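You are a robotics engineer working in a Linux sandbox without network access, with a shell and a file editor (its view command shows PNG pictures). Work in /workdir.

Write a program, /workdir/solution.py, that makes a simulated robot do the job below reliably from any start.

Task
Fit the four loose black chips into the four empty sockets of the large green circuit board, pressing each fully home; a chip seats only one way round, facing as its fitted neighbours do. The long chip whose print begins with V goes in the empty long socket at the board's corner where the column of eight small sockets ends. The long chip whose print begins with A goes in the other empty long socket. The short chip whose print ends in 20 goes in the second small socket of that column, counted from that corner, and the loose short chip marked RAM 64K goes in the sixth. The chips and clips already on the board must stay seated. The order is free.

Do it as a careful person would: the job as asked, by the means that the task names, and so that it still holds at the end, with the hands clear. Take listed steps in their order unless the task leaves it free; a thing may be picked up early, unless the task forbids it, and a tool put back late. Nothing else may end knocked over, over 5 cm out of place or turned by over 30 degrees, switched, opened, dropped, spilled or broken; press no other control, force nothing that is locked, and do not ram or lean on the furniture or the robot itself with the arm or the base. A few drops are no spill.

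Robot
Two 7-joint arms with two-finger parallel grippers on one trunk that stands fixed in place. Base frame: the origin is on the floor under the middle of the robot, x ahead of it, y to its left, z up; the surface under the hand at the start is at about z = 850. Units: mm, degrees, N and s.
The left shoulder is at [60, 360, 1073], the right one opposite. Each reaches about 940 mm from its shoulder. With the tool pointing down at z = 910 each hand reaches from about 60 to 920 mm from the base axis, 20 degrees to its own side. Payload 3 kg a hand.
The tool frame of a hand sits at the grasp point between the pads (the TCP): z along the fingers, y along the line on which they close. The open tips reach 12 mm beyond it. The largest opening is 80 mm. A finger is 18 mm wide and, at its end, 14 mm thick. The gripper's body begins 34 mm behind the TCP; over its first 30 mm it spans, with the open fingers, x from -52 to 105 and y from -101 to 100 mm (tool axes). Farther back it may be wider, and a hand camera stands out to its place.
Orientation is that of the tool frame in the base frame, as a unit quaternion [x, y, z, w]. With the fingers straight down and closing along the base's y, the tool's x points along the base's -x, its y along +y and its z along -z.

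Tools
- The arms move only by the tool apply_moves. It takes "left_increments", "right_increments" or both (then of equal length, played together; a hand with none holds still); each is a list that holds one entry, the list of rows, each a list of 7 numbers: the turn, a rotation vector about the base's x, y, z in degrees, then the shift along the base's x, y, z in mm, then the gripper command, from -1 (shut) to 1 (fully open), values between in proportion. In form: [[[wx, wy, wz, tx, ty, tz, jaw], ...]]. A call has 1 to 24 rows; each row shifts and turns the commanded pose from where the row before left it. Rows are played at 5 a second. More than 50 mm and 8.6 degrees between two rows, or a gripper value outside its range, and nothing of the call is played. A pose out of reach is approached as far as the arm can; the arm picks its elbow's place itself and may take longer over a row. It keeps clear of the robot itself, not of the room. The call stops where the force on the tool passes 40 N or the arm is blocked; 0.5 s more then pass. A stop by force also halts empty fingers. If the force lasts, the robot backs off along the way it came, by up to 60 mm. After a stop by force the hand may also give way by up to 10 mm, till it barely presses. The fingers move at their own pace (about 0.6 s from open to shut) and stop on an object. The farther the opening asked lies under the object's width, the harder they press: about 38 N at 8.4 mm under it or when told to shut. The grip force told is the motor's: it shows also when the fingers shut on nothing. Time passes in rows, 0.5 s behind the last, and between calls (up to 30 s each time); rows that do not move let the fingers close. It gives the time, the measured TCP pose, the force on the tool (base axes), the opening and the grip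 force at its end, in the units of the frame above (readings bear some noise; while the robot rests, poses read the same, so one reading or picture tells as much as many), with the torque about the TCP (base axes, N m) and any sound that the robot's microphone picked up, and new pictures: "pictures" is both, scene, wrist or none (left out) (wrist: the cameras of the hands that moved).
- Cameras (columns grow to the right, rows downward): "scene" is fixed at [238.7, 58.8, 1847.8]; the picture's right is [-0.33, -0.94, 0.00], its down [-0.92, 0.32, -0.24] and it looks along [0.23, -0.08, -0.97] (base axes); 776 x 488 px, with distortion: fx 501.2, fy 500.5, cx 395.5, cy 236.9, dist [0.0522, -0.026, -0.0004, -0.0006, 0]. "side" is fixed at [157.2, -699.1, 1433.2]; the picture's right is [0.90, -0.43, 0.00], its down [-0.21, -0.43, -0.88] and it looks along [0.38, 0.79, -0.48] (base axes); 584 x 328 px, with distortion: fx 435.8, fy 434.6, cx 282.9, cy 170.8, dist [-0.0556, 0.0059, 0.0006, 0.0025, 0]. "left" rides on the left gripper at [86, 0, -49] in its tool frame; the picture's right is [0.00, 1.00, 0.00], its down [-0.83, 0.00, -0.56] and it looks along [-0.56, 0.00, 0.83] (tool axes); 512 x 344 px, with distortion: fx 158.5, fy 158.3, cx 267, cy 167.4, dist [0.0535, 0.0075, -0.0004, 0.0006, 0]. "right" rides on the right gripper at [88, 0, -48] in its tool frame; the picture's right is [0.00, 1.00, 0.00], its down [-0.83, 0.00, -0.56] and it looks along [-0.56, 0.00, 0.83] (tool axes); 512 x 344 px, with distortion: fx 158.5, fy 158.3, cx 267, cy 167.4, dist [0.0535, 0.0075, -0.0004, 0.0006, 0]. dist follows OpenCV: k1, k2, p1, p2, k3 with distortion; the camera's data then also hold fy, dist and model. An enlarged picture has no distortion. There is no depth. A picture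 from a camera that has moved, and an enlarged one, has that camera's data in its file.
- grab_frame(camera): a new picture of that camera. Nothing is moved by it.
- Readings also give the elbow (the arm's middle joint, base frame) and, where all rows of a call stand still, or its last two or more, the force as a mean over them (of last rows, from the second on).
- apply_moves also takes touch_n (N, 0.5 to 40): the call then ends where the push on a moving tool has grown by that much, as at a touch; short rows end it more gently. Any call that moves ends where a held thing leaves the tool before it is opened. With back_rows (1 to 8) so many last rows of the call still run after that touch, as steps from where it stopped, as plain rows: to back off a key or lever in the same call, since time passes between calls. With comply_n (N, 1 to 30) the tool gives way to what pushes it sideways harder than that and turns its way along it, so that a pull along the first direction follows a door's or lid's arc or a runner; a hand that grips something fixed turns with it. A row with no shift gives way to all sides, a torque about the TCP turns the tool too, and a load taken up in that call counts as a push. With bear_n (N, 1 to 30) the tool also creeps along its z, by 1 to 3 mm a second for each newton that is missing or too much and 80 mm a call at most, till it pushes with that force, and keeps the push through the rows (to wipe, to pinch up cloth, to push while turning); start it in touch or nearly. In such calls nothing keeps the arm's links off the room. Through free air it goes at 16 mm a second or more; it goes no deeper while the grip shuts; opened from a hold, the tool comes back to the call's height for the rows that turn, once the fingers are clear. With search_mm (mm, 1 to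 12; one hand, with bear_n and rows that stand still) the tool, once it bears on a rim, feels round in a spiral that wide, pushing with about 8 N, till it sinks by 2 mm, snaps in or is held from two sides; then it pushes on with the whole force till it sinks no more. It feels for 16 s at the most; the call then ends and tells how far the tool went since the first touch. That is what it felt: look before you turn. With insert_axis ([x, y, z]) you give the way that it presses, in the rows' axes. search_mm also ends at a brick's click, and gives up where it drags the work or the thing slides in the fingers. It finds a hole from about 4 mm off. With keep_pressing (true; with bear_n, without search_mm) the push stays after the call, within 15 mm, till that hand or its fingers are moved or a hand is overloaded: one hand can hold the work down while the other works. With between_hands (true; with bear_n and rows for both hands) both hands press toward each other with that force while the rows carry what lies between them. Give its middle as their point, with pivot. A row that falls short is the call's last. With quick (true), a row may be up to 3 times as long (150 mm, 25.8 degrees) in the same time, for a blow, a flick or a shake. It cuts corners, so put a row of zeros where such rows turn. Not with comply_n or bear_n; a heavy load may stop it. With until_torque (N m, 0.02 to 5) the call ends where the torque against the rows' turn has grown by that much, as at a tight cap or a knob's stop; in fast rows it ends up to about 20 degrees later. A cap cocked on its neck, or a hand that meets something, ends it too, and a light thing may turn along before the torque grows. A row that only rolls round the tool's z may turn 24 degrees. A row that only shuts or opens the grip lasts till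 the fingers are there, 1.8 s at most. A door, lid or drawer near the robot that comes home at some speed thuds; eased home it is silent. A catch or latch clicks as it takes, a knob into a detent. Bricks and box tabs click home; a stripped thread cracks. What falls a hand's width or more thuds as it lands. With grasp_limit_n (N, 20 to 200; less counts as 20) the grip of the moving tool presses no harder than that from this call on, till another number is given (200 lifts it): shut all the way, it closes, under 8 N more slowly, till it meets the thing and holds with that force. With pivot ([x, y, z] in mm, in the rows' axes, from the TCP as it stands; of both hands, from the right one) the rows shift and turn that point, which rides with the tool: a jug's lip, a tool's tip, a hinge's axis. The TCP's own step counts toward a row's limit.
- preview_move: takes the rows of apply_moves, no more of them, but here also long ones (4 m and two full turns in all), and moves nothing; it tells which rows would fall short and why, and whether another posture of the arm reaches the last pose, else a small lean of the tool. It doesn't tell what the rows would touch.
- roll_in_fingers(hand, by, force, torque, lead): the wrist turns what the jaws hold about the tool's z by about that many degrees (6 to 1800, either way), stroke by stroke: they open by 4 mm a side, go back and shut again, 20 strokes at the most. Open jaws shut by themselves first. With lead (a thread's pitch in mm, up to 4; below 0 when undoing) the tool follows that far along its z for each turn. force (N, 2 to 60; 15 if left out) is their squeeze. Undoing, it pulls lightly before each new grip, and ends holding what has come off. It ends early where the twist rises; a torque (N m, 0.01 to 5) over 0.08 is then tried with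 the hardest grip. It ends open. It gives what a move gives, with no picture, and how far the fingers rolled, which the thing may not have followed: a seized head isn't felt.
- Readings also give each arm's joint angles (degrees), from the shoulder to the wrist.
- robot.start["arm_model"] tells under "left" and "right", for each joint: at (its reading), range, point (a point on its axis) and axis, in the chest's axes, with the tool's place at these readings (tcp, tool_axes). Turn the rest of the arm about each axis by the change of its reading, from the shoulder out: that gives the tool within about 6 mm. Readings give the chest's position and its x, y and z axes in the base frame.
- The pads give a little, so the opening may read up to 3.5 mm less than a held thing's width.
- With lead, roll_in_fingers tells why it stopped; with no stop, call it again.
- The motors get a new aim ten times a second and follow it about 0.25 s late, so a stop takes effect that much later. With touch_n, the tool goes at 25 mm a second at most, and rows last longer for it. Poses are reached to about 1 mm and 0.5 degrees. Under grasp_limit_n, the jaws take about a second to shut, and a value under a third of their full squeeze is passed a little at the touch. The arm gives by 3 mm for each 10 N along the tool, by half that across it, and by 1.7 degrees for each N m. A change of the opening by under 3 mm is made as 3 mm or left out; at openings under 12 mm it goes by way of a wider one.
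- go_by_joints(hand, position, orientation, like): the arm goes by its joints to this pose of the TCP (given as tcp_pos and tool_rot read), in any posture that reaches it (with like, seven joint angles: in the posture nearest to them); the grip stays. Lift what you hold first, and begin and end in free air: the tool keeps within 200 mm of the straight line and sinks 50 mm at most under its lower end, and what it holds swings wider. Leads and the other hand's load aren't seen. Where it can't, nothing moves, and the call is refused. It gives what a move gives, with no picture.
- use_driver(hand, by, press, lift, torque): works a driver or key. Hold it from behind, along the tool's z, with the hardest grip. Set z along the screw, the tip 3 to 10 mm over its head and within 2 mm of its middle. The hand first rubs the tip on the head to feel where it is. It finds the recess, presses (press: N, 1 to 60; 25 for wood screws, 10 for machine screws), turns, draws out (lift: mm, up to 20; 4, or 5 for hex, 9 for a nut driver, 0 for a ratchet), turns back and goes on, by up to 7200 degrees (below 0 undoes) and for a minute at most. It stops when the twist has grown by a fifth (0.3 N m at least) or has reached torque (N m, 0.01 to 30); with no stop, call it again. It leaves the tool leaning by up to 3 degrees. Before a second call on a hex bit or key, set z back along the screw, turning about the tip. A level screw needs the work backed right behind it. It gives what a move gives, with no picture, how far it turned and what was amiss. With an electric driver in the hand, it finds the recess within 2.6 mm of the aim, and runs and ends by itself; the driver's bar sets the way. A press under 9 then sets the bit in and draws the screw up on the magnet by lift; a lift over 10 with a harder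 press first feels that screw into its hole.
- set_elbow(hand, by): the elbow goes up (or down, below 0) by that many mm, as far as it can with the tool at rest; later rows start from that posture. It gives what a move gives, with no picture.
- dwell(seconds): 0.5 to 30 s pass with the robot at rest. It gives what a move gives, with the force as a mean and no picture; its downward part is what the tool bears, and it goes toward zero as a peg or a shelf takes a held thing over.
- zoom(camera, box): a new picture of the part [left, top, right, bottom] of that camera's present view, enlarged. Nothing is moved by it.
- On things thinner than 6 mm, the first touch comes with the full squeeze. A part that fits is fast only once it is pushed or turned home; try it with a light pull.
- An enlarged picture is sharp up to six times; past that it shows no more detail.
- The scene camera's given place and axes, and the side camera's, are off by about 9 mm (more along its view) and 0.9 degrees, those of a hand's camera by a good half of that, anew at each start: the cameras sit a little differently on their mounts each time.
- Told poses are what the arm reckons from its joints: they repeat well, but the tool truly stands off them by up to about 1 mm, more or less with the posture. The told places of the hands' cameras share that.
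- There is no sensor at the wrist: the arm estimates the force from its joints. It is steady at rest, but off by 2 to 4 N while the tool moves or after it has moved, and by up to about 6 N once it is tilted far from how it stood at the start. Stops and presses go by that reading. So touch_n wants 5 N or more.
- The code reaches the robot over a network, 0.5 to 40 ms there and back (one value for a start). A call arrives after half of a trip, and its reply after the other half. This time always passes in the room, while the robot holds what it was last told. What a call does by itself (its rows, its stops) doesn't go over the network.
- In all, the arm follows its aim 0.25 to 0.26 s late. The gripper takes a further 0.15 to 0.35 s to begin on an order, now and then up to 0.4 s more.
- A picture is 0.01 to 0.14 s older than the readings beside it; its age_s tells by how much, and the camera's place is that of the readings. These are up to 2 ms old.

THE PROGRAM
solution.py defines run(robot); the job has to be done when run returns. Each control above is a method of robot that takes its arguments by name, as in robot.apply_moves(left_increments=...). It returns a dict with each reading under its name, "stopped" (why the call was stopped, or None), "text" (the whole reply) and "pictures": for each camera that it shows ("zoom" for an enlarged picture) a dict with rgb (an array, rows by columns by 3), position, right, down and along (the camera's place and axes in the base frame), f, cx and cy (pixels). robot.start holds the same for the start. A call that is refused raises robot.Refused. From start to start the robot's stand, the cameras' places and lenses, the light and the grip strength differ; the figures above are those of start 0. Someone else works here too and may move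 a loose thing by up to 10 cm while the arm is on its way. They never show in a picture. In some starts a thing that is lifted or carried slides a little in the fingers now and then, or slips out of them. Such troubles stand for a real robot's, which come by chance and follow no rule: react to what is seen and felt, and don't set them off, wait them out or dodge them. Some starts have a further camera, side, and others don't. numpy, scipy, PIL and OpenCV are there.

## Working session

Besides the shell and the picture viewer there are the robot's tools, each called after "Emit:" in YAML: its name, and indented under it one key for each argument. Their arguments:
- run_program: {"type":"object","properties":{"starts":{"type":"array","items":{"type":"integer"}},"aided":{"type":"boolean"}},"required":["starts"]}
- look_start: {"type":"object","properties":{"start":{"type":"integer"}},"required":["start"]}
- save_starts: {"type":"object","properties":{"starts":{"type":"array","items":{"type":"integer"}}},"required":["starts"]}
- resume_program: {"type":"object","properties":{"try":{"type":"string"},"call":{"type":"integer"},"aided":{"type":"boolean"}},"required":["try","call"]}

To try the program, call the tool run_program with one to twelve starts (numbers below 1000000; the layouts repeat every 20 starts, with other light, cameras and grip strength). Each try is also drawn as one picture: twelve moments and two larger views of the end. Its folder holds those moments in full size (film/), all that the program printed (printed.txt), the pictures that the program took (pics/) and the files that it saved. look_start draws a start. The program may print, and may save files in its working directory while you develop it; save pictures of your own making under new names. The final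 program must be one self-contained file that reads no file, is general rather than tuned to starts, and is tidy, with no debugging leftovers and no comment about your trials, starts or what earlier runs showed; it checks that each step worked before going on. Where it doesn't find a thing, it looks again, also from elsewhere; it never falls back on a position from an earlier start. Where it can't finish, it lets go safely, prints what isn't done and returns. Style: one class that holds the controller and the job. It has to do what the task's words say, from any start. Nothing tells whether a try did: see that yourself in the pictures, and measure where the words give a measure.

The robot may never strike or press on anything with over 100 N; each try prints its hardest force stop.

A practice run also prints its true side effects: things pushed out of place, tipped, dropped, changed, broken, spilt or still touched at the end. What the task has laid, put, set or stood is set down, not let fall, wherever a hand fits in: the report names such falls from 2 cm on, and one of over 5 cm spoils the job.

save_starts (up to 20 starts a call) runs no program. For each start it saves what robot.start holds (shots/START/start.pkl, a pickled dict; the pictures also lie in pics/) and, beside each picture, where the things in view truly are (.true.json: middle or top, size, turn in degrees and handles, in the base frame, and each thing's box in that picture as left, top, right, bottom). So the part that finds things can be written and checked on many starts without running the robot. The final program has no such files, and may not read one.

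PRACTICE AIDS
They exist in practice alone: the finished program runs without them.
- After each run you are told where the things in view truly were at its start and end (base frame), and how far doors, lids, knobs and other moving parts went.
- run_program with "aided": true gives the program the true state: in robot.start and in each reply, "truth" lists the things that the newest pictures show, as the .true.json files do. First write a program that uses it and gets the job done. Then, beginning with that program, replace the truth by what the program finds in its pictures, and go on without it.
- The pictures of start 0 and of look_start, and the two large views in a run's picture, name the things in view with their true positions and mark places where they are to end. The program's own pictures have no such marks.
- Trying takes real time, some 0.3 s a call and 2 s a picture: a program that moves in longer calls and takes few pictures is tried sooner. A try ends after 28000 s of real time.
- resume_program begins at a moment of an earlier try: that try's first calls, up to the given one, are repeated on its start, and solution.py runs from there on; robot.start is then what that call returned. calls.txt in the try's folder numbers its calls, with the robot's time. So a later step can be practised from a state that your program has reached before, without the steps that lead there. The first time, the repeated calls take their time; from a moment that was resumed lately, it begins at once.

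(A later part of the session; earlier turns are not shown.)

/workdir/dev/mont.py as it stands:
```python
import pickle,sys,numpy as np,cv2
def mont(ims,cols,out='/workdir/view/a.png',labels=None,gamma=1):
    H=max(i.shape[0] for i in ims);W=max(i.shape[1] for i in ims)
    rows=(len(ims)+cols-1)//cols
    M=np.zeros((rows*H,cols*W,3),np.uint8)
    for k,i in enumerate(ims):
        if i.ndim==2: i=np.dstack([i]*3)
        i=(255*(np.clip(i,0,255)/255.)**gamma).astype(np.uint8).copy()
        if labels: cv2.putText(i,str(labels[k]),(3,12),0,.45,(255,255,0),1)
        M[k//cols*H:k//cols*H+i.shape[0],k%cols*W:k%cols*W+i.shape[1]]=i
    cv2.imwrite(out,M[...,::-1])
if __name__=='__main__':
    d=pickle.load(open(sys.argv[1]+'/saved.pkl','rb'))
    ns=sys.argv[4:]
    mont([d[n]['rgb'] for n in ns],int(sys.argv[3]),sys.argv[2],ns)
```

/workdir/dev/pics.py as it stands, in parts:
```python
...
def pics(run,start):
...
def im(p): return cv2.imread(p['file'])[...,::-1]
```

```bash
cd /workdir && tail -c +28900 dev/job.py
```

```text
th, 0, 0))
            edge = pose(middle - stroke / 2, heading) @ leaned(7) @ pose((-PAD_FACE, 0, TIP)) @ DOWN
            self.move(raised(edge, 25), raised(edge, 8))
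            self.lower(raised(edge, -4))
            if abs(self.tool()[2, 3] - edge[2, 3]) < 2.5:
                if stroke.any():
                    self.move(raised(self.tool(), -1.8), raised(pose(stroke) @ self.tool(), -1.8), step=1)
                self.lower(raised(self.tool(), -20), force=PRESS_FORCE)
            self.move(raised(self.tool(), 20), step=8, rest=0)
            if self.snaps > 0:
                return True
        return False

    # ---------------------------------------------------------------- the job

    def prepare(self, task):
        """Measure the socket, then make sure that the chip still lies where it did; tell whether both are there."""
        if not (self.measure_socket(task.socket) or self.survey_board() and self.measure_socket(task.socket)):
            return False
        chip = task.chip
        self.lose(task, chip.pose)
        self.identify(chip)
        return task.chip is not None

    def seat(self, task):
        """Press a chip home and look at how it sits; if it did not go in, see whether the board has shifted."""
        snapped, seen = self.press(task), self.examine(task.chip)
        if snapped and self.in_socket(task, 2):
            task.done, task.socket.empty, task.socket.pose = True, False, task.chip.pose
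            return
        task.failed_presses += 1
        neighbour = task.socket.neighbours[0]
        before = neighbour.pose
        if self.examine(neighbour):
            self.follow_board(neighbour, before)
        if not seen:
            self.lose(task, task.chip.pose)

    def attempt(self, task):
        """Bring a chip one step on: to where it can be gripped better, onto its socket, or home."""
        self.snaps = max(self.snaps, 0) if self.in_socket(task, 2) else 0
        if self.snaps or self.in_socket(task) and task.failed_presses < 2:
            self.seat(task)
            return
        direct = tilt_of(task.chip.pose) < 12 and not self.on_board(task.chip.pose)
        if direct and not self.prepare(task):
            return
        grip, task.failed_presses = self.plan_grip(task), 0
        if grip.room:
            self.bring(task, grip, direct)
            return
        task.failed_grips.append(grip)
        if self.in_socket(task, 2):
            self.seat(task)
        else:
            self.lose(task, task.chip.pose)

    def work_on(self, task):
        """Go on with a chip till it is seated, can't be found or won't go in."""
        self.snaps = 0
        for _ in range(14):
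            if task.done or len(task.failed_grips) > 6 or not (task.chip or self.find_chip(task)):
                return
            self.attempt(task)

    def withdraw(self):
        """Set down whatever the hand still holds, and take the hand clear of the bench."""
        if self.holding():
            self.lower(raised(self.tool(), -40), step=1.5)
            self.let_go()
        self.park()

    def run(self):
        """Calibrate both hands, survey the board, and fit the chips; any left over are then sought farther afield."""
        try:
            for self.hand in SIDE:
                self.opening = 20
                for yaw in (0, 40, -40):
                    self.park(yaw)
                    if self.calibrate():
                        break
            if self.survey_board():
                for self.stray, task in product((150, 600), self.open_tasks()):
                    self.work_on(task)
                    if task.chip:
                        self.lose(task, task.chip.pose)
        except self.robot.Refused as refusal:
            print(f"Stopped, because the robot refused a call: {refusal}")
        with suppress(self.robot.Refused):
            self.withdraw()
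        for task in self.open_tasks():
            print(f'Not done: the chip marked "{task.mark}" is not seated in its socket.')


def run(robot):
    ChipFitter(robot).run()
```

```bash
cd /workdir && cat dev/core.py dev/job.py > solution.py && cp solution.py dev/final_v5.py && python -c "import ast,sys; ast.parse(open('solution.py').read()); import solution" && wc -l solution.py && grep -n "print(\|open(\|truth\|pickle" solution.py; python -m pyflakes solution.py 2>&1 | head; cat dev/pics.py
```

```text
1131 solution.py
770:    def in_the_open(self, frame):
878:        tumbled = tilt_of(chip.pose) > 45 and self.in_the_open(chip.pose)
1008:            if self.free_place is None or direct and grip.across == task.kind.across and self.in_the_open(chip.pose):
1123:            print(f"Stopped, because the robot refused a call: {refusal}")
1127:            print(f'Not done: the chip marked "{task.mark}" is not seated in its socket.')
python3.13: No module named pyflakes
# helpers for runs without a log: the pictures that the program took, with robot time and where they aim
import glob,json,numpy as np,cv2,sys
sys.path.insert(0,'/workdir/dev')
from mont import mont
def pics(run,start):
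    d=f'/workdir/runs/{run:03d}_start{start}'
    calls=[l.split() for l in open(d+'/calls.txt')]; shots=[c for c in calls if c[3] in('zoom','grab_frame')]
    out=[]
    for f in sorted(glob.glob(d+'/pics/*.json')):
        n=int(f.split('/')[-1].split('_')[0])
        if n==0 or 'true' in f: continue
        j=json.load(open(f)); R=np.array([j['right'],j['down'],j['along']]).T; p=np.array(j['position'])
        r=R@[(256-j['cx'])/j['f'],(172-j['cy'])/j['f'],1]
        out.append(dict(j,n=n,call=int(shots[len(out)][0]),t=float(shots[len(out)][1]),R=R,p=p,aim=(p+r*(862-p[2])/r[2])[:2],file=f[:-4]+'png'))
    return out
def im(p): return cv2.imread(p['file'])[...,::-1]
```

Emit:
run_program:
  starts: [300,301,302,303,304,305,306,307,308,309,310,311]
  aided: false

```text
start 300: the program ran to its end; ended at 242 s after 194 calls; force stops 0; side effects: none; picture: runs/032_start300/film.png
truly, at the start (base frame, mm): circuit board middle [693.0, -66.0, 865.0], turned -90.0 degrees; tester socket lever middle [585.0, 339.0, 901.0], turned to 0.0 degrees (shut 0.0, open 85.0); processor chip middle [622.0, -76.0, 861.0], turned -90.0 degrees; test key middle [592.0, 280.0, 878.0], slid to -0.0 (shut 0.0, open 2.0); block battery middle [670.0, 319.0, 888.0], turned -90.0 degrees; memory chip tester middle [618.0, 310.0, 872.0], turned -90.0 degrees; display chip middle [622.0, -13.0, 861.0], turned -90.0 degrees; sound chip middle [450.0, -50.0, 854.0], turned -90.0 degrees; red crocodile clip middle [712.0, -8.0, 886.0], turned -90.0 degrees; block battery middle [652.0, 386.0, 858.0], turned -6.0 degrees; windowed chip middle [553.0, 428.0, 859.0], turned -92.0 degrees; windowed chip middle [591.0, 428.0, 859.0], turned -87.0 degrees; eraser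 timer dial middle [724.0, 388.0, 884.0], turned to 0.0 degrees (shut 0.0, open 270.0); silicone work mat middle [738.0, -62.0, 852.0], turned -91.0 degrees; eraser start key middle [732.0, 434.0, 909.0], slid to -0.0 (shut 0.0, open 2.0); red banana plug middle [566.0, -395.0, 855.0], turned 63.0 degrees
truly, at the end (base frame, mm): circuit board middle [694.0, -66.0, 865.0], turned -90.0 degrees; tester socket lever middle [585.0, 339.0, 901.0], turned to 0.0 degrees (shut 0.0, open 85.0); red test probe middle [534.0, -416.0, 856.0], turned -90.0 degrees; windowed chip middle [553.0, 428.0, 859.0], turned -92.0 degrees; red banana plug middle [566.0, -395.0, 855.0], turned 63.0 degrees; chip tray middle [572.0, 450.0, 854.0], turned -90.0 degrees; windowed chip middle [591.0, 428.0, 859.0], turned -87.0 degrees; black test probe middle [606.0, -416.0, 856.0], turned -90.0 degrees; test key middle [592.0, 280.0, 878.0], slid to -0.0 (shut 0.0, open 2.0); memory chip tester middle [618.0, 310.0, 872.0], turned -90.0 degrees; black banana plug middle [638.0, -395.0, 855.0], turned 82.0 degrees; block battery middle [652.0, 386.0, 858.0], turned -6.0 degrees; block battery middle [670.0, 319.0, 888.0], turned -90.0 degrees; flux brush middle [542.0, 650.0, 860.0], turned -86.0 degrees; battery cell middle [495.0, -650.0, 857.0], turned -82.0 degrees; eraser start key middle [732.0, 434.0, 909.0], slid to -0.0 (shut 0.0, open 2.0)
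truly, parts that move: tester socket lever turns from 0 (shut) to 85 (open) degrees: 0 at the start, 0 to 0 on the way, 0 at the end; test key slides from 0 (shut) to 2 (open) mm: -0 at the start, -0 to -0 on the way, -0 at the end; eraser timer dial turns from 0 (shut) to 270 (open) degrees: 0 at the start, 0 to 0 on the way, 0 at the end; eraser start key slides from 0 (shut) to 2 (open) mm: -0 at the start, -0 to -0 on the way, -0 at the end; channel switch slides from 0 (shut) to 4 (open) mm: 0 at the start, 0 to 0 on the way, 0 at the end; colour trimmer turns from 0 (shut) to 240 (open) degrees: 40 at the start, 40 to 40 on the way, 40 at the end; board power switch turns from 0 (shut) to 22 (open) degrees: -0 at the start, -0 to -0 on the way, -0 at the end

start 301: the program ran to its end; ended at 208 s after 174 calls; force stops 0; side effects: none; picture: runs/032_start301/film.png
truly, at the start (base frame, mm): circuit board middle [643.0, -116.0, 865.0], turned -90.0 degrees; tester socket lever middle [535.0, 289.0, 901.0], turned to 0.0 degrees (shut 0.0, open 85.0); block battery middle [620.0, 269.0, 888.0], turned -90.0 degrees; test key middle [542.0, 230.0, 878.0], slid to -0.0 (shut 0.0, open 2.0); processor chip middle [572.0, -126.0, 861.0], turned -90.0 degrees; memory chip tester middle [568.0, 260.0, 872.0], turned -90.0 degrees; sound chip middle [400.0, -100.0, 854.0], turned -90.0 degrees; eraser timer dial middle [674.0, 338.0, 884.0], turned to 0.0 degrees (shut 0.0, open 270.0); eraser start key middle [682.0, 384.0, 909.0], slid to -0.0 (shut 0.0, open 2.0); block battery middle [602.0, 336.0, 858.0], turned -6.0 degrees; display chip middle [572.0, -63.0, 861.0], turned -90.0 degrees; windowed chip middle [541.0, 378.0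, 859.0], turned -87.0 degrees; red banana plug middle [516.0, -445.0, 855.0], turned 63.0 degrees; windowed chip middle [503.0, 378.0, 859.0], turned -92.0 degrees; black banana plug middle [588.0, -445.0, 855.0], turned 82.0 degrees; chip tray middle [522.0, 400.0, 854.0], turned -90.0 degrees
truly, at the end (base frame, mm): circuit board middle [644.0, -116.0, 865.0], turned -90.0 degrees; windowed chip middle [503.0, 378.0, 859.0], turned -92.0 degrees; red test probe middle [484.0, -466.0, 856.0], turned -90.0 degrees; tester socket lever middle [535.0, 289.0, 901.0], turned to 0.0 degrees (shut 0.0, open 85.0); red banana plug middle [516.0, -445.0, 855.0], turned 63.0 degrees; chip tray middle [522.0, 400.0, 854.0], turned -90.0 degrees; windowed chip middle [541.0, 378.0, 859.0], turned -87.0 degrees; black test probe middle [556.0, -466.0, 856.0], turned -90.0 degrees; black banana plug middle [588.0, -445.0, 855.0], turned 82.0 degrees; flux brush middle [492.0, 600.0, 860.0], turned -86.0 degrees; block battery middle [602.0, 336.0, 858.0], turned -6.0 degrees; eraser start key middle [682.0, 384.0, 909.0], slid to -0.0 (shut 0.0, open 2.0); cartridge middle [609.0, 523.0, 860.0], turned -85.0 degrees; test key middle [542.0, 230.0, 878.0], slid to -0.0 (shut 0.0, open 2.0); memory chip tester middle [568.0, 260.0, 872.0], turned -90.0 degrees; brass wool tip cleaner middle [645.0, -472.0, 864.0], turned -90.0 degrees
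truly, parts that move: tester socket lever turns from 0 (shut) to 85 (open) degrees: 0 at the start, 0 to 0 on the way, 0 at the end; test key slides from 0 (shut) to 2 (open) mm: -0 at the start, -0 to -0 on the way, -0 at the end; eraser timer dial turns from 0 (shut) to 270 (open) degrees: 0 at the start, 0 to 0 on the way, 0 at the end; eraser start key slides from 0 (shut) to 2 (open) mm: -0 at the start, -0 to -0 on the way, -0 at the end; channel switch slides from 0 (shut) to 4 (open) mm: 0 at the start, 0 to 0 on the way, 0 at the end; colour trimmer turns from 0 (shut) to 240 (open) degrees: 40 at the start, 40 to 40 on the way, 40 at the end; board power switch turns from 0 (shut) to 22 (open) degrees: -0 at the start, -0 to -0 on the way, -0 at the end

start 302: the program ran to its end; ended at 338 s after 285 calls; force stops 0; side effects: none; picture: runs/032_start302/film.png
truly, at the start (base frame, mm): circuit board middle [693.0, -116.0, 865.0], turned -90.0 degrees; processor chip middle [622.0, -126.0, 861.0], turned -90.0 degrees; tester socket lever middle [585.0, 289.0, 901.0], turned to 0.0 degrees (shut 0.0, open 85.0); sound chip middle [450.0, -100.0, 854.0], turned -90.0 degrees; test key middle [592.0, 230.0, 878.0], slid to -0.0 (shut 0.0, open 2.0); display chip middle [622.0, -63.0, 861.0], turned -90.0 degrees; block battery middle [670.0, 269.0, 888.0], turned -90.0 degrees; memory chip tester middle [618.0, 260.0, 872.0], turned -90.0 degrees; red crocodile clip middle [712.0, -58.0, 886.0], turned -90.0 degrees; red banana plug middle [566.0, -445.0, 855.0], turned 63.0 degrees; windowed chip middle [553.0, 378.0, 859.0], turned -92.0 degrees; video chip middle [450.0, 0.0, 854.0], turned -90.0 degrees; windowed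 chip middle [591.0, 378.0, 859.0], turned -87.0 degrees; black banana plug middle [638.0, -445.0, 855.0], turned 82.0 degrees; spare memory chip middle [470.0, 100.0, 853.0], turned -90.0 degrees; red test probe middle [534.0, -466.0, 856.0], turned -90.0 degrees
truly, at the end (base frame, mm): circuit board middle [694.0, -117.0, 865.0], turned -90.0 degrees; red test probe middle [534.0, -466.0, 856.0], turned -90.0 degrees; windowed chip middle [553.0, 378.0, 859.0], turned -92.0 degrees; tester socket lever middle [585.0, 289.0, 901.0], turned to 0.0 degrees (shut 0.0, open 85.0); red banana plug middle [566.0, -445.0, 855.0], turned 63.0 degrees; chip tray middle [572.0, 400.0, 854.0], turned -90.0 degrees; windowed chip middle [591.0, 378.0, 859.0], turned -87.0 degrees; black test probe middle [606.0, -466.0, 856.0], turned -90.0 degrees; flux brush middle [542.0, 600.0, 860.0], turned -86.0 degrees; black banana plug middle [638.0, -445.0, 855.0], turned 82.0 degrees; test key middle [592.0, 230.0, 878.0], slid to -0.0 (shut 0.0, open 2.0); block battery middle [652.0, 336.0, 858.0], turned -6.0 degrees; memory chip tester middle [618.0, 260.0, 872.0], turned -90.0 degrees; cartridge middle [659.0, 523.0, 860.0], turned -85.0 degrees; block battery middle [670.0, 269.0, 888.0], turned -90.0 degrees; eraser start key middle [732.0, 384.0, 909.0], slid to -0.0 (shut 0.0, open 2.0)
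truly, parts that move: tester socket lever turns from 0 (shut) to 85 (open) degrees: 0 at the start, 0 to 0 on the way, 0 at the end; test key slides from 0 (shut) to 2 (open) mm: -0 at the start, -0 to -0 on the way, -0 at the end; eraser start key slides from 0 (shut) to 2 (open) mm: -0 at the start, -0 to -0 on the way, -0 at the end; channel switch slides from 0 (shut) to 4 (open) mm: 0 at the start, 0 to 0 on the way, 0 at the end; colour trimmer turns from 0 (shut) to 240 (open) degrees: 40 at the start, 40 to 40 on the way, 40 at the end; board power switch turns from 0 (shut) to 22 (open) degrees: -0 at the start, -0 to -0 on the way, -0 at the end

start 303: the program ran to its end; ended at 215 s after 174 calls; force stops 0; side effects: none; picture: runs/032_start303/film.png
truly, at the start (base frame, mm): circuit board middle [693.0, -66.0, 865.0], turned -90.0 degrees; tester socket lever middle [585.0, 339.0, 901.0], turned to 0.0 degrees (shut 0.0, open 85.0); test key middle [592.0, 280.0, 878.0], slid to -0.0 (shut 0.0, open 2.0); block battery middle [670.0, 319.0, 888.0], turned -90.0 degrees; memory chip tester middle [618.0, 310.0, 872.0], turned -90.0 degrees; block battery middle [652.0, 386.0, 858.0], turned -6.0 degrees; eraser timer dial middle [724.0, 388.0, 884.0], turned to 0.0 degrees (shut 0.0, open 270.0); windowed chip middle [591.0, 428.0, 859.0], turned -87.0 degrees; windowed chip middle [553.0, 428.0, 859.0], turned -92.0 degrees; spare memory chip middle [470.0, 150.0, 853.0], turned -90.0 degrees; eraser start key middle [732.0, 434.0, 909.0], slid to -0.0 (shut 0.0, open 2.0); colour trimmer middle [633.0, 94.0, 860.0], turned to 40.0 degrees (shut 0.0, open 240.0); U16 memory chip middle [654.0, 86.0, 861.0], turned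 -90.0 degrees; chip tray middle [572.0, 450.0, 854.0], turned -90.0 degrees; U14 memory chip middle [679.0, 86.0, 861.0], turned -90.0 degrees; black banana plug middle [638.0, -395.0, 855.0], turned 82.0 degrees
truly, at the end (base frame, mm): circuit board middle [695.0, -67.0, 865.0], turned -90.0 degrees; tester socket lever middle [585.0, 339.0, 901.0], turned to 0.0 degrees (shut 0.0, open 85.0); red test probe middle [534.0, -416.0, 856.0], turned -90.0 degrees; windowed chip middle [553.0, 428.0, 859.0], turned -92.0 degrees; red banana plug middle [566.0, -395.0, 855.0], turned 63.0 degrees; chip tray middle [572.0, 450.0, 854.0], turned -90.0 degrees; windowed chip middle [591.0, 428.0, 859.0], turned -87.0 degrees; black test probe middle [606.0, -416.0, 856.0], turned -90.0 degrees; test key middle [592.0, 280.0, 878.0], slid to -0.0 (shut 0.0, open 2.0); memory chip tester middle [618.0, 310.0, 872.0], turned -90.0 degrees; black banana plug middle [638.0, -395.0, 855.0], turned 82.0 degrees; block battery middle [652.0, 386.0, 858.0], turned -6.0 degrees; block battery middle [670.0, 319.0, 888.0], turned -90.0 degrees; flux brush middle [542.0, 650.0, 860.0], turned -86.0 degrees; battery cell middle [495.0, -650.0, 857.0], turned -82.0 degrees; brass wool tip cleaner middle [695.0, -422.0, 864.0], turned -90.0 degrees
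truly, parts that move: tester socket lever turns from 0 (shut) to 85 (open) degrees: 0 at the start, 0 to 0 on the way, 0 at the end; test key slides from 0 (shut) to 2 (open) mm: -0 at the start, -0 to -0 on the way, -0 at the end; eraser timer dial turns from 0 (shut) to 270 (open) degrees: 0 at the start, 0 to 0 on the way, 0 at the end; eraser start key slides from 0 (shut) to 2 (open) mm: -0 at the start, -0 to -0 on the way, -0 at the end; colour trimmer turns from 0 (shut) to 240 (open) degrees: 40 at the start, 40 to 40 on the way, 40 at the end; channel switch slides from 0 (shut) to 4 (open) mm: 0 at the start, 0 to 0 on the way, 0 at the end; board power switch turns from 0 (shut) to 22 (open) degrees: -0 at the start, -0 to -0 on the way, -0 at the end

start 304: the program ran to its end; ended at 216 s after 175 calls; force stops 0; side effects: none; picture: runs/032_start304/film.png
truly, at the start (base frame, mm): circuit board middle [643.0, -116.0, 865.0], turned -90.0 degrees; tester socket lever middle [535.0, 289.0, 901.0], turned to 0.0 degrees (shut 0.0, open 85.0); block battery middle [620.0, 269.0, 888.0], turned -90.0 degrees; test key middle [542.0, 230.0, 878.0], slid to -0.0 (shut 0.0, open 2.0); memory chip tester middle [568.0, 260.0, 872.0], turned -90.0 degrees; eraser timer dial middle [674.0, 338.0, 884.0], turned to 0.0 degrees (shut 0.0, open 270.0); eraser start key middle [682.0, 384.0, 909.0], slid to -0.0 (shut 0.0, open 2.0); block battery middle [602.0, 336.0, 858.0], turned -6.0 degrees; processor chip middle [572.0, -126.0, 861.0], turned -90.0 degrees; red crocodile clip middle [662.0, -58.0, 886.0], turned -90.0 degrees; windowed chip middle [541.0, 378.0, 859.0], turned -87.0 degrees; display chip middle [572.0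, -63.0, 861.0], turned -90.0 degrees; windowed chip middle [503.0, 378.0, 859.0], turned -92.0 degrees; ultraviolet eraser middle [741.0, 384.0, 889.0], turned -90.0 degrees; silicone work mat middle [688.0, -112.0, 852.0], turned -91.0 degrees; chip tray middle [522.0, 400.0, 854.0], turned -90.0 degrees
truly, at the end (base frame, mm): circuit board middle [644.0, -117.0, 865.0], turned -90.0 degrees; windowed chip middle [503.0, 378.0, 859.0], turned -92.0 degrees; red test probe middle [484.0, -466.0, 856.0], turned -90.0 degrees; tester socket lever middle [535.0, 289.0, 901.0], turned to 0.0 degrees (shut 0.0, open 85.0); red banana plug middle [516.0, -445.0, 855.0], turned 63.0 degrees; chip tray middle [522.0, 400.0, 854.0], turned -90.0 degrees; windowed chip middle [541.0, 378.0, 859.0], turned -87.0 degrees; black test probe middle [556.0, -466.0, 856.0], turned -90.0 degrees; black banana plug middle [588.0, -445.0, 855.0], turned 82.0 degrees; flux brush middle [492.0, 600.0, 860.0], turned -86.0 degrees; block battery middle [602.0, 336.0, 858.0], turned -6.0 degrees; eraser start key middle [682.0, 384.0, 909.0], slid to -0.0 (shut 0.0, open 2.0); cartridge middle [609.0, 523.0, 860.0], turned -85.0 degrees; test key middle [542.0, 230.0, 878.0], slid to -0.0 (shut 0.0, open 2.0); memory chip tester middle [568.0, 260.0, 872.0], turned -90.0 degrees; block battery middle [620.0, 269.0, 888.0], turned -90.0 degrees
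truly, parts that move: tester socket lever turns from 0 (shut) to 85 (open) degrees: 0 at the start, 0 to 0 on the way, 0 at the end; test key slides from 0 (shut) to 2 (open) mm: -0 at the start, -0 to -0 on the way, -0 at the end; eraser timer dial turns from 0 (shut) to 270 (open) degrees: 0 at the start, 0 to 0 on the way, 0 at the end; eraser start key slides from 0 (shut) to 2 (open) mm: -0 at the start, -0 to -0 on the way, -0 at the end; channel switch slides from 0 (shut) to 4 (open) mm: 0 at the start, 0 to 0 on the way, 0 at the end; colour trimmer turns from 0 (shut) to 240 (open) degrees: 40 at the start, 40 to 40 on the way, 40 at the end; board power switch turns from 0 (shut) to 22 (open) degrees: -0 at the start, -0 to -0 on the way, -0 at the end

start 305: the program ran to its end; ended at 211 s after 174 calls; force stops 0; side effects: none; picture: runs/032_start305/film.png
truly, at the start (base frame, mm): circuit board middle [693.0, -116.0, 865.0], turned -90.0 degrees; processor chip middle [622.0, -126.0, 861.0], turned -90.0 degrees; sound chip middle [450.0, -100.0, 854.0], turned -90.0 degrees; display chip middle [622.0, -63.0, 861.0], turned -90.0 degrees; test key middle [592.0, 230.0, 878.0], slid to -0.0 (shut 0.0, open 2.0); block battery middle [670.0, 269.0, 888.0], turned -90.0 degrees; red crocodile clip middle [712.0, -58.0, 886.0], turned -90.0 degrees; memory chip tester middle [618.0, 260.0, 872.0], turned -90.0 degrees; video chip middle [450.0, 0.0, 854.0], turned -90.0 degrees; silicone work mat middle [738.0, -112.0, 852.0], turned -91.0 degrees; windowed chip middle [553.0, 378.0, 859.0], turned -92.0 degrees; red banana plug middle [566.0, -445.0, 855.0], turned 63.0 degrees; windowed chip middle [591.0, 378.0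, 859.0], turned -87.0 degrees; block battery middle [652.0, 336.0, 858.0], turned -6.0 degrees; eraser timer dial middle [724.0, 338.0, 884.0], turned to 0.0 degrees (shut 0.0, open 270.0); eraser start key middle [732.0, 384.0, 909.0], slid to -0.0 (shut 0.0, open 2.0)
truly, at the end (base frame, mm): circuit board middle [695.0, -117.0, 865.0], turned -90.0 degrees; red test probe middle [534.0, -466.0, 856.0], turned -90.0 degrees; windowed chip middle [553.0, 378.0, 859.0], turned -92.0 degrees; red banana plug middle [566.0, -445.0, 855.0], turned 63.0 degrees; chip tray middle [572.0, 400.0, 854.0], turned -90.0 degrees; windowed chip middle [591.0, 378.0, 859.0], turned -87.0 degrees; black test probe middle [606.0, -466.0, 856.0], turned -90.0 degrees; flux brush middle [542.0, 600.0, 860.0], turned -86.0 degrees; black banana plug middle [638.0, -445.0, 855.0], turned 82.0 degrees; test key middle [592.0, 230.0, 878.0], slid to -0.0 (shut 0.0, open 2.0); block battery middle [652.0, 336.0, 858.0], turned -6.0 degrees; memory chip tester middle [618.0, 260.0, 872.0], turned -90.0 degrees; cartridge middle [659.0, 523.0, 860.0], turned -85.0 degrees; block battery middle [670.0, 269.0, 888.0], turned -90.0 degrees; eraser start key middle [732.0, 384.0, 909.0], slid to -0.0 (shut 0.0, open 2.0); brass wool tip cleaner middle [695.0, -472.0, 864.0], turned -90.0 degrees
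truly, parts that move: test key slides from 0 (shut) to 2 (open) mm: -0 at the start, -0 to -0 on the way, -0 at the end; eraser timer dial turns from 0 (shut) to 270 (open) degrees: 0 at the start, 0 to 0 on the way, 0 at the end; eraser start key slides from 0 (shut) to 2 (open) mm: -0 at the start, -0 to -0 on the way, -0 at the end; tester socket lever turns from 0 (shut) to 85 (open) degrees: 0 at the start, 0 to 0 on the way, 0 at the end; channel switch slides from 0 (shut) to 4 (open) mm: 0 at the start, 0 to 0 on the way, 0 at the end; colour trimmer turns from 0 (shut) to 240 (open) degrees: 40 at the start, 40 to 40 on the way, 40 at the end; board power switch turns from 0 (shut) to 22 (open) degrees: -0 at the start, -0 to -0 on the way, -0 at the end

start 306: the program ran to its end; ended at 211 s after 174 calls; force stops 0; side effects: none; picture: runs/032_start306/film.png
truly, at the start (base frame, mm): circuit board middle [693.0, -66.0, 865.0], turned -90.0 degrees; spare memory chip middle [470.0, 150.0, 853.0], turned -90.0 degrees; test key middle [592.0, 280.0, 878.0], slid to -0.0 (shut 0.0, open 2.0); tester socket lever middle [585.0, 339.0, 901.0], turned to 0.0 degrees (shut 0.0, open 85.0); U11 memory chip middle [400.0, 110.0, 853.0], turned -90.0 degrees; memory chip tester middle [618.0, 310.0, 872.0], turned -90.0 degrees; video chip middle [450.0, 50.0, 854.0], turned -90.0 degrees; colour trimmer middle [633.0, 94.0, 860.0], turned to 40.0 degrees (shut 0.0, open 240.0); block battery middle [670.0, 319.0, 888.0], turned -90.0 degrees; U16 memory chip middle [654.0, 86.0, 861.0], turned -90.0 degrees; processor chip middle [622.0, -76.0, 861.0], turned -90.0 degrees; U14 memory chip middle [679.0, 86.0, 861.0], turned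 -90.0 degrees; red crocodile clip middle [712.0, -8.0, 886.0], turned -90.0 degrees; U13 memory chip middle [692.0, 86.0, 861.0], turned -90.0 degrees; windowed chip middle [553.0, 428.0, 859.0], turned -92.0 degrees; display chip middle [622.0, -13.0, 861.0], turned -90.0 degrees
truly, at the end (base frame, mm): circuit board middle [695.0, -66.0, 865.0], turned -90.0 degrees; tester socket lever middle [585.0, 339.0, 901.0], turned to 0.0 degrees (shut 0.0, open 85.0); red test probe middle [534.0, -416.0, 856.0], turned -90.0 degrees; windowed chip middle [553.0, 428.0, 859.0], turned -92.0 degrees; red banana plug middle [566.0, -395.0, 855.0], turned 63.0 degrees; chip tray middle [572.0, 450.0, 854.0], turned -90.0 degrees; windowed chip middle [591.0, 428.0, 859.0], turned -87.0 degrees; black test probe middle [606.0, -416.0, 856.0], turned -90.0 degrees; test key middle [592.0, 280.0, 878.0], slid to -0.0 (shut 0.0, open 2.0); memory chip tester middle [618.0, 310.0, 872.0], turned -90.0 degrees; black banana plug middle [638.0, -395.0, 855.0], turned 82.0 degrees; block battery middle [652.0, 386.0, 858.0], turned -6.0 degrees; block battery middle [670.0, 319.0, 888.0], turned -90.0 degrees; flux brush middle [542.0, 650.0, 860.0], turned -86.0 degrees; battery cell middle [495.0, -650.0, 857.0], turned -82.0 degrees; brass wool tip cleaner middle [695.0, -422.0, 864.0], turned -90.0 degrees
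truly, parts that move: test key slides from 0 (shut) to 2 (open) mm: -0 at the start, -0 to -0 on the way, -0 at the end; tester socket lever turns from 0 (shut) to 85 (open) degrees: 0 at the start, 0 to 0 on the way, 0 at the end; colour trimmer turns from 0 (shut) to 240 (open) degrees: 40 at the start, 40 to 40 on the way, 40 at the end; channel switch slides from 0 (shut) to 4 (open) mm: 0 at the start, 0 to 0 on the way, 0 at the end; board power switch turns from 0 (shut) to 22 (open) degrees: -0 at the start, -0 to -0 on the way, -0 at the end

start 307: the program ran to its end; ended at 249 s after 195 calls; force stops 0; side effects: none; picture: runs/032_start307/film.png
truly, at the start (base frame, mm): circuit board middle [643.0, -116.0, 865.0], turned -90.0 degrees; block battery middle [620.0, 269.0, 888.0], turned -90.0 degrees; test key middle [542.0, 230.0, 878.0], slid to -0.0 (shut 0.0, open 2.0); tester socket lever middle [535.0, 289.0, 901.0], turned to 0.0 degrees (shut 0.0, open 85.0); memory chip tester middle [568.0, 260.0, 872.0], turned -90.0 degrees; colour trimmer middle [583.0, 44.0, 860.0], turned to 40.0 degrees (shut 0.0, open 240.0); eraser timer dial middle [674.0, 338.0, 884.0], turned to 0.0 degrees (shut 0.0, open 270.0); U16 memory chip middle [604.0, 36.0, 861.0], turned -90.0 degrees; U14 memory chip middle [629.0, 36.0, 861.0], turned -90.0 degrees; U13 memory chip middle [642.0, 36.0, 861.0], turned -90.0 degrees; U12 memory chip middle [655.0, 36.0, 861.0], turned -90.0 degrees; U10 memory chip middle [682.0, 36.0, 861.0], turned -90.0 degrees; jumper clip middle [761.0, 178.0, 855.0], turned -90.0 degrees; eraser start key middle [682.0, 384.0, 909.0], slid to -0.0 (shut 0.0, open 2.0); U9 memory chip middle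 [696.0, 35.0, 861.0], turned -90.0 degrees; block battery middle [602.0, 336.0, 858.0], turned -6.0 degrees
truly, at the end (base frame, mm): circuit board middle [644.0, -117.0, 865.0], turned -90.0 degrees; windowed chip middle [503.0, 378.0, 859.0], turned -92.0 degrees; red test probe middle [484.0, -466.0, 856.0], turned -90.0 degrees; tester socket lever middle [535.0, 289.0, 901.0], turned to 0.0 degrees (shut 0.0, open 85.0); red banana plug middle [516.0, -445.0, 855.0], turned 63.0 degrees; chip tray middle [522.0, 400.0, 854.0], turned -90.0 degrees; windowed chip middle [541.0, 378.0, 859.0], turned -87.0 degrees; black test probe middle [556.0, -466.0, 856.0], turned -90.0 degrees; black banana plug middle [588.0, -445.0, 855.0], turned 82.0 degrees; flux brush middle [492.0, 600.0, 860.0], turned -86.0 degrees; block battery middle [602.0, 336.0, 858.0], turned -6.0 degrees; eraser start key middle [682.0, 384.0, 909.0], slid to -0.0 (shut 0.0, open 2.0); cartridge middle [609.0, 523.0, 860.0], turned -85.0 degrees; test key middle [542.0, 230.0, 878.0], slid to -0.0 (shut 0.0, open 2.0); memory chip tester middle [568.0, 260.0, 872.0], turned -90.0 degrees; block battery middle [620.0, 269.0, 888.0], turned -90.0 degrees
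truly, parts that move: test key slides from 0 (shut) to 2 (open) mm: -0 at the start, -0 to -0 on the way, -0 at the end; tester socket lever turns from 0 (shut) to 85 (open) degrees: 0 at the start, 0 to 0 on the way, 0 at the end; colour trimmer turns from 0 (shut) to 240 (open) degrees: 40 at the start, 40 to 40 on the way, 40 at the end; eraser timer dial turns from 0 (shut) to 270 (open) degrees: 0 at the start, 0 to 0 on the way, 0 at the end; eraser start key slides from 0 (shut) to 2 (open) mm: -0 at the start, -0 to -0 on the way, -0 at the end; channel switch slides from 0 (shut) to 4 (open) mm: 0 at the start, 0 to 0 on the way, 0 at the end; board power switch turns from 0 (shut) to 22 (open) degrees: -0 at the start, -0 to -0 on the way, -0 at the end

start 308: the program ran to its end; ended at 210 s after 174 calls; force stops 0; side effects: none; picture: runs/032_start308/film.png
truly, at the start (base frame, mm): circuit board middle [693.0, -116.0, 865.0], turned -90.0 degrees; test key middle [592.0, 230.0, 878.0], slid to -0.0 (shut 0.0, open 2.0); tester socket lever middle [585.0, 290.0, 901.0], turned to 0.0 degrees (shut 0.0, open 85.0); spare memory chip middle [470.0, 100.0, 853.0], turned -90.0 degrees; memory chip tester middle [618.0, 260.0, 872.0], turned -90.0 degrees; block battery middle [670.0, 270.0, 888.0], turned -90.0 degrees; colour trimmer middle [633.0, 45.0, 860.0], turned to 40.0 degrees (shut 0.0, open 240.0); processor chip middle [622.0, -126.0, 861.0], turned -90.0 degrees; U16 memory chip middle [654.0, 36.0, 861.0], turned -90.0 degrees; black banana plug middle [638.0, -445.0, 855.0], turned 82.0 degrees; red banana plug middle [566.0, -445.0, 855.0], turned 63.0 degrees; U11 memory chip middle [400.0, 60.0,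 853.0], turned -90.0 degrees; U14 memory chip middle [679.0, 36.0, 861.0], turned -90.0 degrees; video chip middle [450.0, 0.0, 854.0], turned -90.0 degrees; black test probe middle [606.0, -466.0, 856.0], turned -90.0 degrees; U13 memory chip middle [692.0, 36.0, 861.0], turned -90.0 degrees
truly, at the end (base frame, mm): circuit board middle [694.0, -116.0, 865.0], turned -90.0 degrees; red test probe middle [534.0, -466.0, 856.0], turned -90.0 degrees; windowed chip middle [553.0, 378.0, 859.0], turned -92.0 degrees; red banana plug middle [566.0, -445.0, 855.0], turned 63.0 degrees; tester socket lever middle [585.0, 290.0, 901.0], turned to 0.0 degrees (shut 0.0, open 85.0); chip tray middle [572.0, 400.0, 854.0], turned -90.0 degrees; windowed chip middle [591.0, 378.0, 859.0], turned -87.0 degrees; black test probe middle [606.0, -466.0, 856.0], turned -90.0 degrees; flux brush middle [542.0, 600.0, 860.0], turned -86.0 degrees; black banana plug middle [638.0, -445.0, 855.0], turned 82.0 degrees; test key middle [592.0, 230.0, 878.0], slid to -0.0 (shut 0.0, open 2.0); block battery middle [652.0, 336.0, 858.0], turned -6.0 degrees; memory chip tester middle [618.0, 260.0, 872.0], turned -90.0 degrees; cartridge middle [659.0, 523.0, 860.0], turned -85.0 degrees; block battery middle [670.0, 270.0, 888.0], turned -90.0 degrees; eraser start key middle [732.0, 384.0, 909.0], slid to -0.0 (shut 0.0, open 2.0)
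truly, parts that move: test key slides from 0 (shut) to 2 (open) mm: -0 at the start, -0 to -0 on the way, -0 at the end; tester socket lever turns from 0 (shut) to 85 (open) degrees: 0 at the start, 0 to 0 on the way, 0 at the end; colour trimmer turns from 0 (shut) to 240 (open) degrees: 40 at the start, 40 to 40 on the way, 40 at the end; eraser start key slides from 0 (shut) to 2 (open) mm: -0 at the start, -0 to -0 on the way, -0 at the end; channel switch slides from 0 (shut) to 4 (open) mm: 0 at the start, 0 to 0 on the way, 0 at the end; board power switch turns from 0 (shut) to 22 (open) degrees: -0 at the start, -0 to -0 on the way, -0 at the end

start 309: the program ran to its end; ended at 209 s after 175 calls; force stops 0; side effects: none; picture: runs/032_start309/film.png
truly, at the start (base frame, mm): circuit board middle [693.0, -66.0, 865.0], turned -90.0 degrees; tester socket lever middle [585.0, 339.0, 901.0], turned to 0.0 degrees (shut 0.0, open 85.0); test key middle [592.0, 280.0, 878.0], slid to -0.0 (shut 0.0, open 2.0); block battery middle [670.0, 319.0, 888.0], turned -90.0 degrees; memory chip tester middle [618.0, 310.0, 872.0], turned -90.0 degrees; sound chip middle [450.0, -50.0, 854.0], turned -90.0 degrees; processor chip middle [622.0, -76.0, 861.0], turned -90.0 degrees; display chip middle [622.0, -13.0, 861.0], turned -90.0 degrees; block battery middle [652.0, 386.0, 858.0], turned -6.0 degrees; windowed chip middle [553.0, 428.0, 859.0], turned -92.0 degrees; windowed chip middle [591.0, 428.0, 859.0], turned -87.0 degrees; spare memory chip middle [470.0, 150.0, 853.0], turned -90.0 degrees; eraser timer dial middle [724.0, 388.0, 884.0], turned to 0.0 degrees (shut 0.0, open 270.0); video chip middle [450.0,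 50.0, 854.0], turned -90.0 degrees; eraser start key middle [732.0, 434.0, 909.0], slid to -0.0 (shut 0.0, open 2.0); colour trimmer middle [633.0, 94.0, 860.0], turned to 40.0 degrees (shut 0.0, open 240.0)
truly, at the end (base frame, mm): circuit board middle [695.0, -66.0, 865.0], turned -90.0 degrees; tester socket lever middle [585.0, 339.0, 901.0], turned to 0.0 degrees (shut 0.0, open 85.0); red test probe middle [534.0, -416.0, 856.0], turned -90.0 degrees; windowed chip middle [553.0, 428.0, 859.0], turned -92.0 degrees; red banana plug middle [566.0, -395.0, 855.0], turned 63.0 degrees; chip tray middle [572.0, 450.0, 854.0], turned -90.0 degrees; windowed chip middle [591.0, 428.0, 859.0], turned -87.0 degrees; black test probe middle [606.0, -416.0, 856.0], turned -90.0 degrees; test key middle [592.0, 280.0, 878.0], slid to -0.0 (shut 0.0, open 2.0); memory chip tester middle [618.0, 310.0, 872.0], turned -90.0 degrees; black banana plug middle [638.0, -395.0, 855.0], turned 82.0 degrees; block battery middle [652.0, 386.0, 858.0], turned -6.0 degrees; block battery middle [670.0, 319.0, 888.0], turned -90.0 degrees; flux brush middle [542.0, 650.0, 860.0], turned -86.0 degrees; battery cell middle [495.0, -650.0, 857.0], turned -82.0 degrees; eraser start key middle [732.0, 434.0, 909.0], slid to -0.0 (shut 0.0, open 2.0)
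truly, parts that move: tester socket lever turns from 0 (shut) to 85 (open) degrees: 0 at the start, 0 to 0 on the way, 0 at the end; test key slides from 0 (shut) to 2 (open) mm: -0 at the start, -0 to -0 on the way, -0 at the end; eraser timer dial turns from 0 (shut) to 270 (open) degrees: 0 at the start, 0 to 0 on the way, 0 at the end; eraser start key slides from 0 (shut) to 2 (open) mm: -0 at the start, -0 to -0 on the way, -0 at the end; colour trimmer turns from 0 (shut) to 240 (open) degrees: 40 at the start, 40 to 40 on the way, 40 at the end; channel switch slides from 0 (shut) to 4 (open) mm: 0 at the start, 0 to 0 on the way, 0 at the end; board power switch turns from 0 (shut) to 22 (open) degrees: -0 at the start, -0 to -0 on the way, -0 at the end

start 310: the program ran to its end; ended at 226 s after 200 calls; force stops 0; side effects: none; picture: runs/032_start310/film.png
truly, at the start (base frame, mm): circuit board middle [643.0, -116.0, 865.0], turned -90.0 degrees; eraser start key middle [682.0, 384.0, 909.0], slid to -0.0 (shut 0.0, open 2.0); tester socket lever middle [535.0, 290.0, 901.0], turned to 0.0 degrees (shut 0.0, open 85.0); block battery middle [620.0, 270.0, 888.0], turned -90.0 degrees; eraser timer dial middle [674.0, 338.0, 884.0], turned to 0.0 degrees (shut 0.0, open 270.0); test key middle [542.0, 230.0, 878.0], slid to -0.0 (shut 0.0, open 2.0); block battery middle [602.0, 336.0, 858.0], turned -6.0 degrees; memory chip tester middle [568.0, 260.0, 872.0], turned -90.0 degrees; ultraviolet eraser middle [741.0, 384.0, 889.0], turned -90.0 degrees; windowed chip middle [541.0, 378.0, 859.0], turned -87.0 degrees; eraser drawer middle [716.0, 410.0, 869.0], slid to 0.0 (shut 0.0, open 85.0); windowed chip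 middle [503.0, 378.0, 859.0], turned -92.0 degrees; chip tray middle [522.0, 400.0, 854.0], turned -90.0 degrees; processor chip middle [572.0, -126.0, 861.0], turned -90.0 degrees; reading glasses middle [744.0, -395.0, 858.0], turned -102.0 degrees; black banana plug middle [588.0, -445.0, 855.0], turned 82.0 degrees
truly, at the end (base frame, mm): circuit board middle [644.0, -116.0, 865.0], turned -90.0 degrees; windowed chip middle [503.0, 378.0, 859.0], turned -92.0 degrees; tester socket lever middle [535.0, 290.0, 901.0], turned to 0.0 degrees (shut 0.0, open 85.0); red test probe middle [484.0, -466.0, 856.0], turned -90.0 degrees; red banana plug middle [516.0, -445.0, 855.0], turned 63.0 degrees; chip tray middle [522.0, 400.0, 854.0], turned -90.0 degrees; windowed chip middle [541.0, 378.0, 859.0], turned -87.0 degrees; black test probe middle [556.0, -466.0, 856.0], turned -90.0 degrees; black banana plug middle [588.0, -445.0, 855.0], turned 82.0 degrees; flux brush middle [492.0, 600.0, 860.0], turned -86.0 degrees; block battery middle [602.0, 336.0, 858.0], turned -6.0 degrees; eraser start key middle [682.0, 384.0, 909.0], slid to -0.0 (shut 0.0, open 2.0); cartridge middle [609.0, 523.0, 860.0], turned -85.0 degrees; test key middle [542.0, 230.0, 878.0], slid to -0.0 (shut 0.0, open 2.0); memory chip tester middle [568.0, 260.0, 872.0], turned -90.0 degrees; block battery middle [620.0, 270.0, 888.0], turned -90.0 degrees
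truly, parts that move: eraser start key slides from 0 (shut) to 2 (open) mm: -0 at the start, -0 to -0 on the way, -0 at the end; tester socket lever turns from 0 (shut) to 85 (open) degrees: 0 at the start, 0 to 0 on the way, 0 at the end; eraser timer dial turns from 0 (shut) to 270 (open) degrees: 0 at the start, 0 to 0 on the way, 0 at the end; test key slides from 0 (shut) to 2 (open) mm: -0 at the start, -0 to -0 on the way, -0 at the end; eraser drawer slides from 0 (shut) to 85 (open) mm: 0 at the start, 0 to 0 on the way, 0 at the end; channel switch slides from 0 (shut) to 4 (open) mm: 0 at the start, 0 to 0 on the way, 0 at the end; colour trimmer turns from 0 (shut) to 240 (open) degrees: 40 at the start, 40 to 40 on the way, 40 at the end; board power switch turns from 0 (shut) to 22 (open) degrees: -0 at the start, -0 to -0 on the way, -0 at the end

start 311: the program ran to its end; ended at 215 s after 174 calls; force stops 0; side effects: none; picture: runs/032_start311/film.png
truly, at the start (base frame, mm): circuit board middle [693.0, -116.0, 865.0], turned -90.0 degrees; test key middle [592.0, 230.0, 878.0], slid to -0.0 (shut 0.0, open 2.0); tester socket lever middle [585.0, 289.0, 901.0], turned to 0.0 degrees (shut 0.0, open 85.0); spare memory chip middle [470.0, 100.0, 853.0], turned -90.0 degrees; memory chip tester middle [618.0, 260.0, 872.0], turned -90.0 degrees; U11 memory chip middle [400.0, 60.0, 853.0], turned -90.0 degrees; block battery middle [670.0, 269.0, 888.0], turned -90.0 degrees; colour trimmer middle [633.0, 44.0, 860.0], turned to 40.0 degrees (shut 0.0, open 240.0); video chip middle [450.0, 0.0, 854.0], turned -90.0 degrees; U16 memory chip middle [654.0, 36.0, 861.0], turned -90.0 degrees; windowed chip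 middle [553.0, 378.0, 859.0], turned -92.0 degrees; processor chip middle [622.0, -126.0, 861.0], turned -90.0 degrees; block battery middle [652.0, 336.0, 858.0], turned -6.0 degrees; windowed chip middle [591.0, 378.0, 859.0], turned -87.0 degrees; U14 memory chip middle [679.0, 36.0, 861.0], turned -90.0 degrees; U13 memory chip middle [692.0, 36.0, 861.0], turned -90.0 degrees
truly, at the end (base frame, mm): circuit board middle [694.0, -117.0, 865.0], turned -90.0 degrees; red test probe middle [534.0, -466.0, 856.0], turned -90.0 degrees; windowed chip middle [553.0, 378.0, 859.0], turned -92.0 degrees; red banana plug middle [566.0, -445.0, 855.0], turned 63.0 degrees; tester socket lever middle [585.0, 289.0, 901.0], turned to 0.0 degrees (shut 0.0, open 85.0); chip tray middle [572.0, 400.0, 854.0], turned -90.0 degrees; windowed chip middle [591.0, 378.0, 859.0], turned -87.0 degrees; black test probe middle [606.0, -466.0, 856.0], turned -90.0 degrees; flux brush middle [542.0, 600.0, 860.0], turned -86.0 degrees; black banana plug middle [638.0, -445.0, 855.0], turned 82.0 degrees; test key middle [592.0, 230.0, 878.0], slid to -0.0 (shut 0.0, open 2.0); block battery middle [652.0, 336.0, 858.0], turned -6.0 degrees; memory chip tester middle [618.0, 260.0, 872.0], turned -90.0 degrees; cartridge middle [659.0, 523.0, 860.0], turned -85.0 degrees; block battery middle [670.0, 269.0, 888.0], turned -90.0 degrees; eraser start key middle [732.0, 384.0, 909.0], slid to -0.0 (shut 0.0, open 2.0)
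truly, parts that move: test key slides from 0 (shut) to 2 (open) mm: -0 at the start, -0 to -0 on the way, -0 at the end; tester socket lever turns from 0 (shut) to 85 (open) degrees: 0 at the start, 0 to 0 on the way, 0 at the end; colour trimmer turns from 0 (shut) to 240 (open) degrees: 40 at the start, 40 to 40 on the way, 40 at the end; eraser start key slides from 0 (shut) to 2 (open) mm: -0 at the start, -0 to -0 on the way, -0 at the end; channel switch slides from 0 (shut) to 4 (open) mm: 0 at the start, 0 to 0 on the way, 0 at the end; board power switch turns from 0 (shut) to 22 (open) degrees: -0 at the start, -0 to -0 on the way, -0 at the end
```

```bash
cd /workdir
for s in $(seq 300 311); do echo -n "$s: "; cat runs/032_start$s/printed.txt | tr '\n' ' '; echo; done
cat > dev/ver.py <<'EOF'
exec(open('/workdir/dev/pics.py').read())
def sockets(s):
    n=s%20
    d=(0,0) if n in(0,3,6,9) else (-50,-50) if n in (1,4,7,10,12) else (0,-50)
    return {k:np.array(v)+d for k,v in dict(V=(622,50),S20=(667,86),K64=(719,86),A=(655,-143)).items()}
def last(run,s):
    P=pics(run,s); out={}
    for k,c in sockets(s).items():
        near=[p for p in P if p['p'][2]<1020 and np.linalg.norm(p['aim']-c)<6]
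        out[k]=near[-1] if near else None
    return P,out
def plan(p,c,half,scale,z=864.5):
    # top view around c: columns = -y, rows = -x
    u,v=np.meshgrid(np.arange(-half[0],half[0],scale),np.arange(-half[1],half[1],scale))
    pts=np.stack([c[0]-v,c[1]-u,np.full_like(u,z)],-1)
    q=(pts-p['p'])@p['R']
    px=(q[...,:2]/q[...,2:]*p['f']+(p['cx'],p['cy'])).astype(np.float32)
    return cv2.remap(np.ascontiguousarray(im(p)),px,None,cv2.INTER_CUBIC)
EOF
python - <<'EOF'
exec(open('/workdir/dev/ver.py').read())
for s in range(300,312):
    P,o=last(32,s)
    scans=[];prev=False
    for p in P[30:]:
        hi=p['p'][2]>1020
        if hi and not prev: scans.append((p['call'],round(p['t'])))
        prev=hi
    print(s,len(P),{k:(v and (v['n'],round(v['t']))) for k,v in o.items()},'scans',scans)
EOF
cat dev/mont.py
```

```text
300: 
301: 
302: 
303: 
304: 
305: 
306: 
307: 
308: 
309: 
310: 
311: 
300 101 {'V': None, 'S20': None, 'K64': None, 'A': (220, 238)} scans [(164, 189)]
301 82 {'V': None, 'S20': (127, 118), 'K64': (162, 159), 'A': None} scans []
302 148 {'V': None, 'S20': (127, 118), 'K64': (280, 288), 'A': None} scans [(152, 170), (179, 200), (212, 247)]
303 82 {'V': None, 'S20': (119, 111), 'K64': (162, 165), 'A': None} scans []
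304 82 {'V': None, 'S20': (128, 124), 'K64': (164, 167), 'A': None} scans []
305 82 {'V': None, 'S20': (127, 120), 'K64': (162, 160), 'A': None} scans []
306 82 {'V': None, 'S20': (127, 120), 'K64': (162, 160), 'A': (198, 207)} scans []
307 101 {'V': (106, 108), 'S20': (149, 160), 'K64': (184, 200), 'A': (220, 246)} scans [(71, 67)]
308 82 {'V': (90, 76), 'S20': (92, 80), 'K64': (129, 120), 'A': (199, 206)} scans []
309 82 {'V': None, 'S20': (127, 115), 'K64': (163, 156), 'A': (167, 165)} scans []
310 98 {'V': (55, 40), 'S20': (127, 116), 'K64': (190, 177), 'A': (212, 202)} scans [(129, 137)]
311 82 {'V': (90, 81), 'S20': (111, 102), 'K64': (147, 143), 'A': None} scans []
import pickle,sys,numpy as np,cv2
def mont(ims,cols,out='/workdir/view/a.png',labels=None,gamma=1):
    H=max(i.shape[0] for i in ims);W=max(i.shape[1] for i in ims)
    rows=(len(ims)+cols-1)//cols
    M=np.zeros((rows*H,cols*W,3),np.uint8)
    for k,i in enumerate(ims):
        if i.ndim==2: i=np.dstack([i]*3)
        i=(255*(np.clip(i,0,255)/255.)**gamma).astype(np.uint8).copy()
        if labels: cv2.putText(i,str(labels[k]),(3,12),0,.45,(255,255,0),1)
        M[k//cols*H:k//cols*H+i.shape[0],k%cols*W:k%cols*W+i.shape[1]]=i
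    cv2.imwrite(out,M[...,::-1])
if __name__=='__main__':
    d=pickle.load(open(sys.argv[1]+'/saved.pkl','rb'))
    ns=sys.argv[4:]
    mont([d[n]['rgb'] for n in ns],int(sys.argv[3]),sys.argv[2],ns)
```

```bash
cd /workdir && sed -n 60,85p runs/032_start301/calls.txt | cut -c1-200; ls runs/032_start301 runs/032_start301/film
```

```text
60 51.5 s zoom
61 53.0 s apply_moves
62 54.5 s apply_moves
63 54.5 s zoom
64 57.3 s apply_moves
65 57.3 s zoom
66 57.6 s zoom
67 59.4 s apply_moves
68 60.9 s apply_moves
69 62.2 s apply_moves
70 63.6 s apply_moves
71 64.7 s apply_moves
72 66.6 s apply_moves
73 66.7 s zoom
74 68.2 s apply_moves
75 71.4 s apply_moves
76 74.8 s apply_moves
77 75.9 s apply_moves
78 77.8 s apply_moves
79 77.8 s zoom
80 81.9 s apply_moves
81 82.0 s zoom
82 84.0 s apply_moves
83 84.0 s zoom
84 85.6 s apply_moves
85 85.6 s zoom
runs/032_start301:
calls.txt
film
film.png
pics
printed.txt
solution.py

runs/032_start301/film:
00_0s.png
01_16s.png
02_33s.png
03_53s.png
04_65s.png
05_84s.png
06_98s.png
07_118s.png
08_133s.png
09_163s.png
10_184s.png
11_208s.png
```

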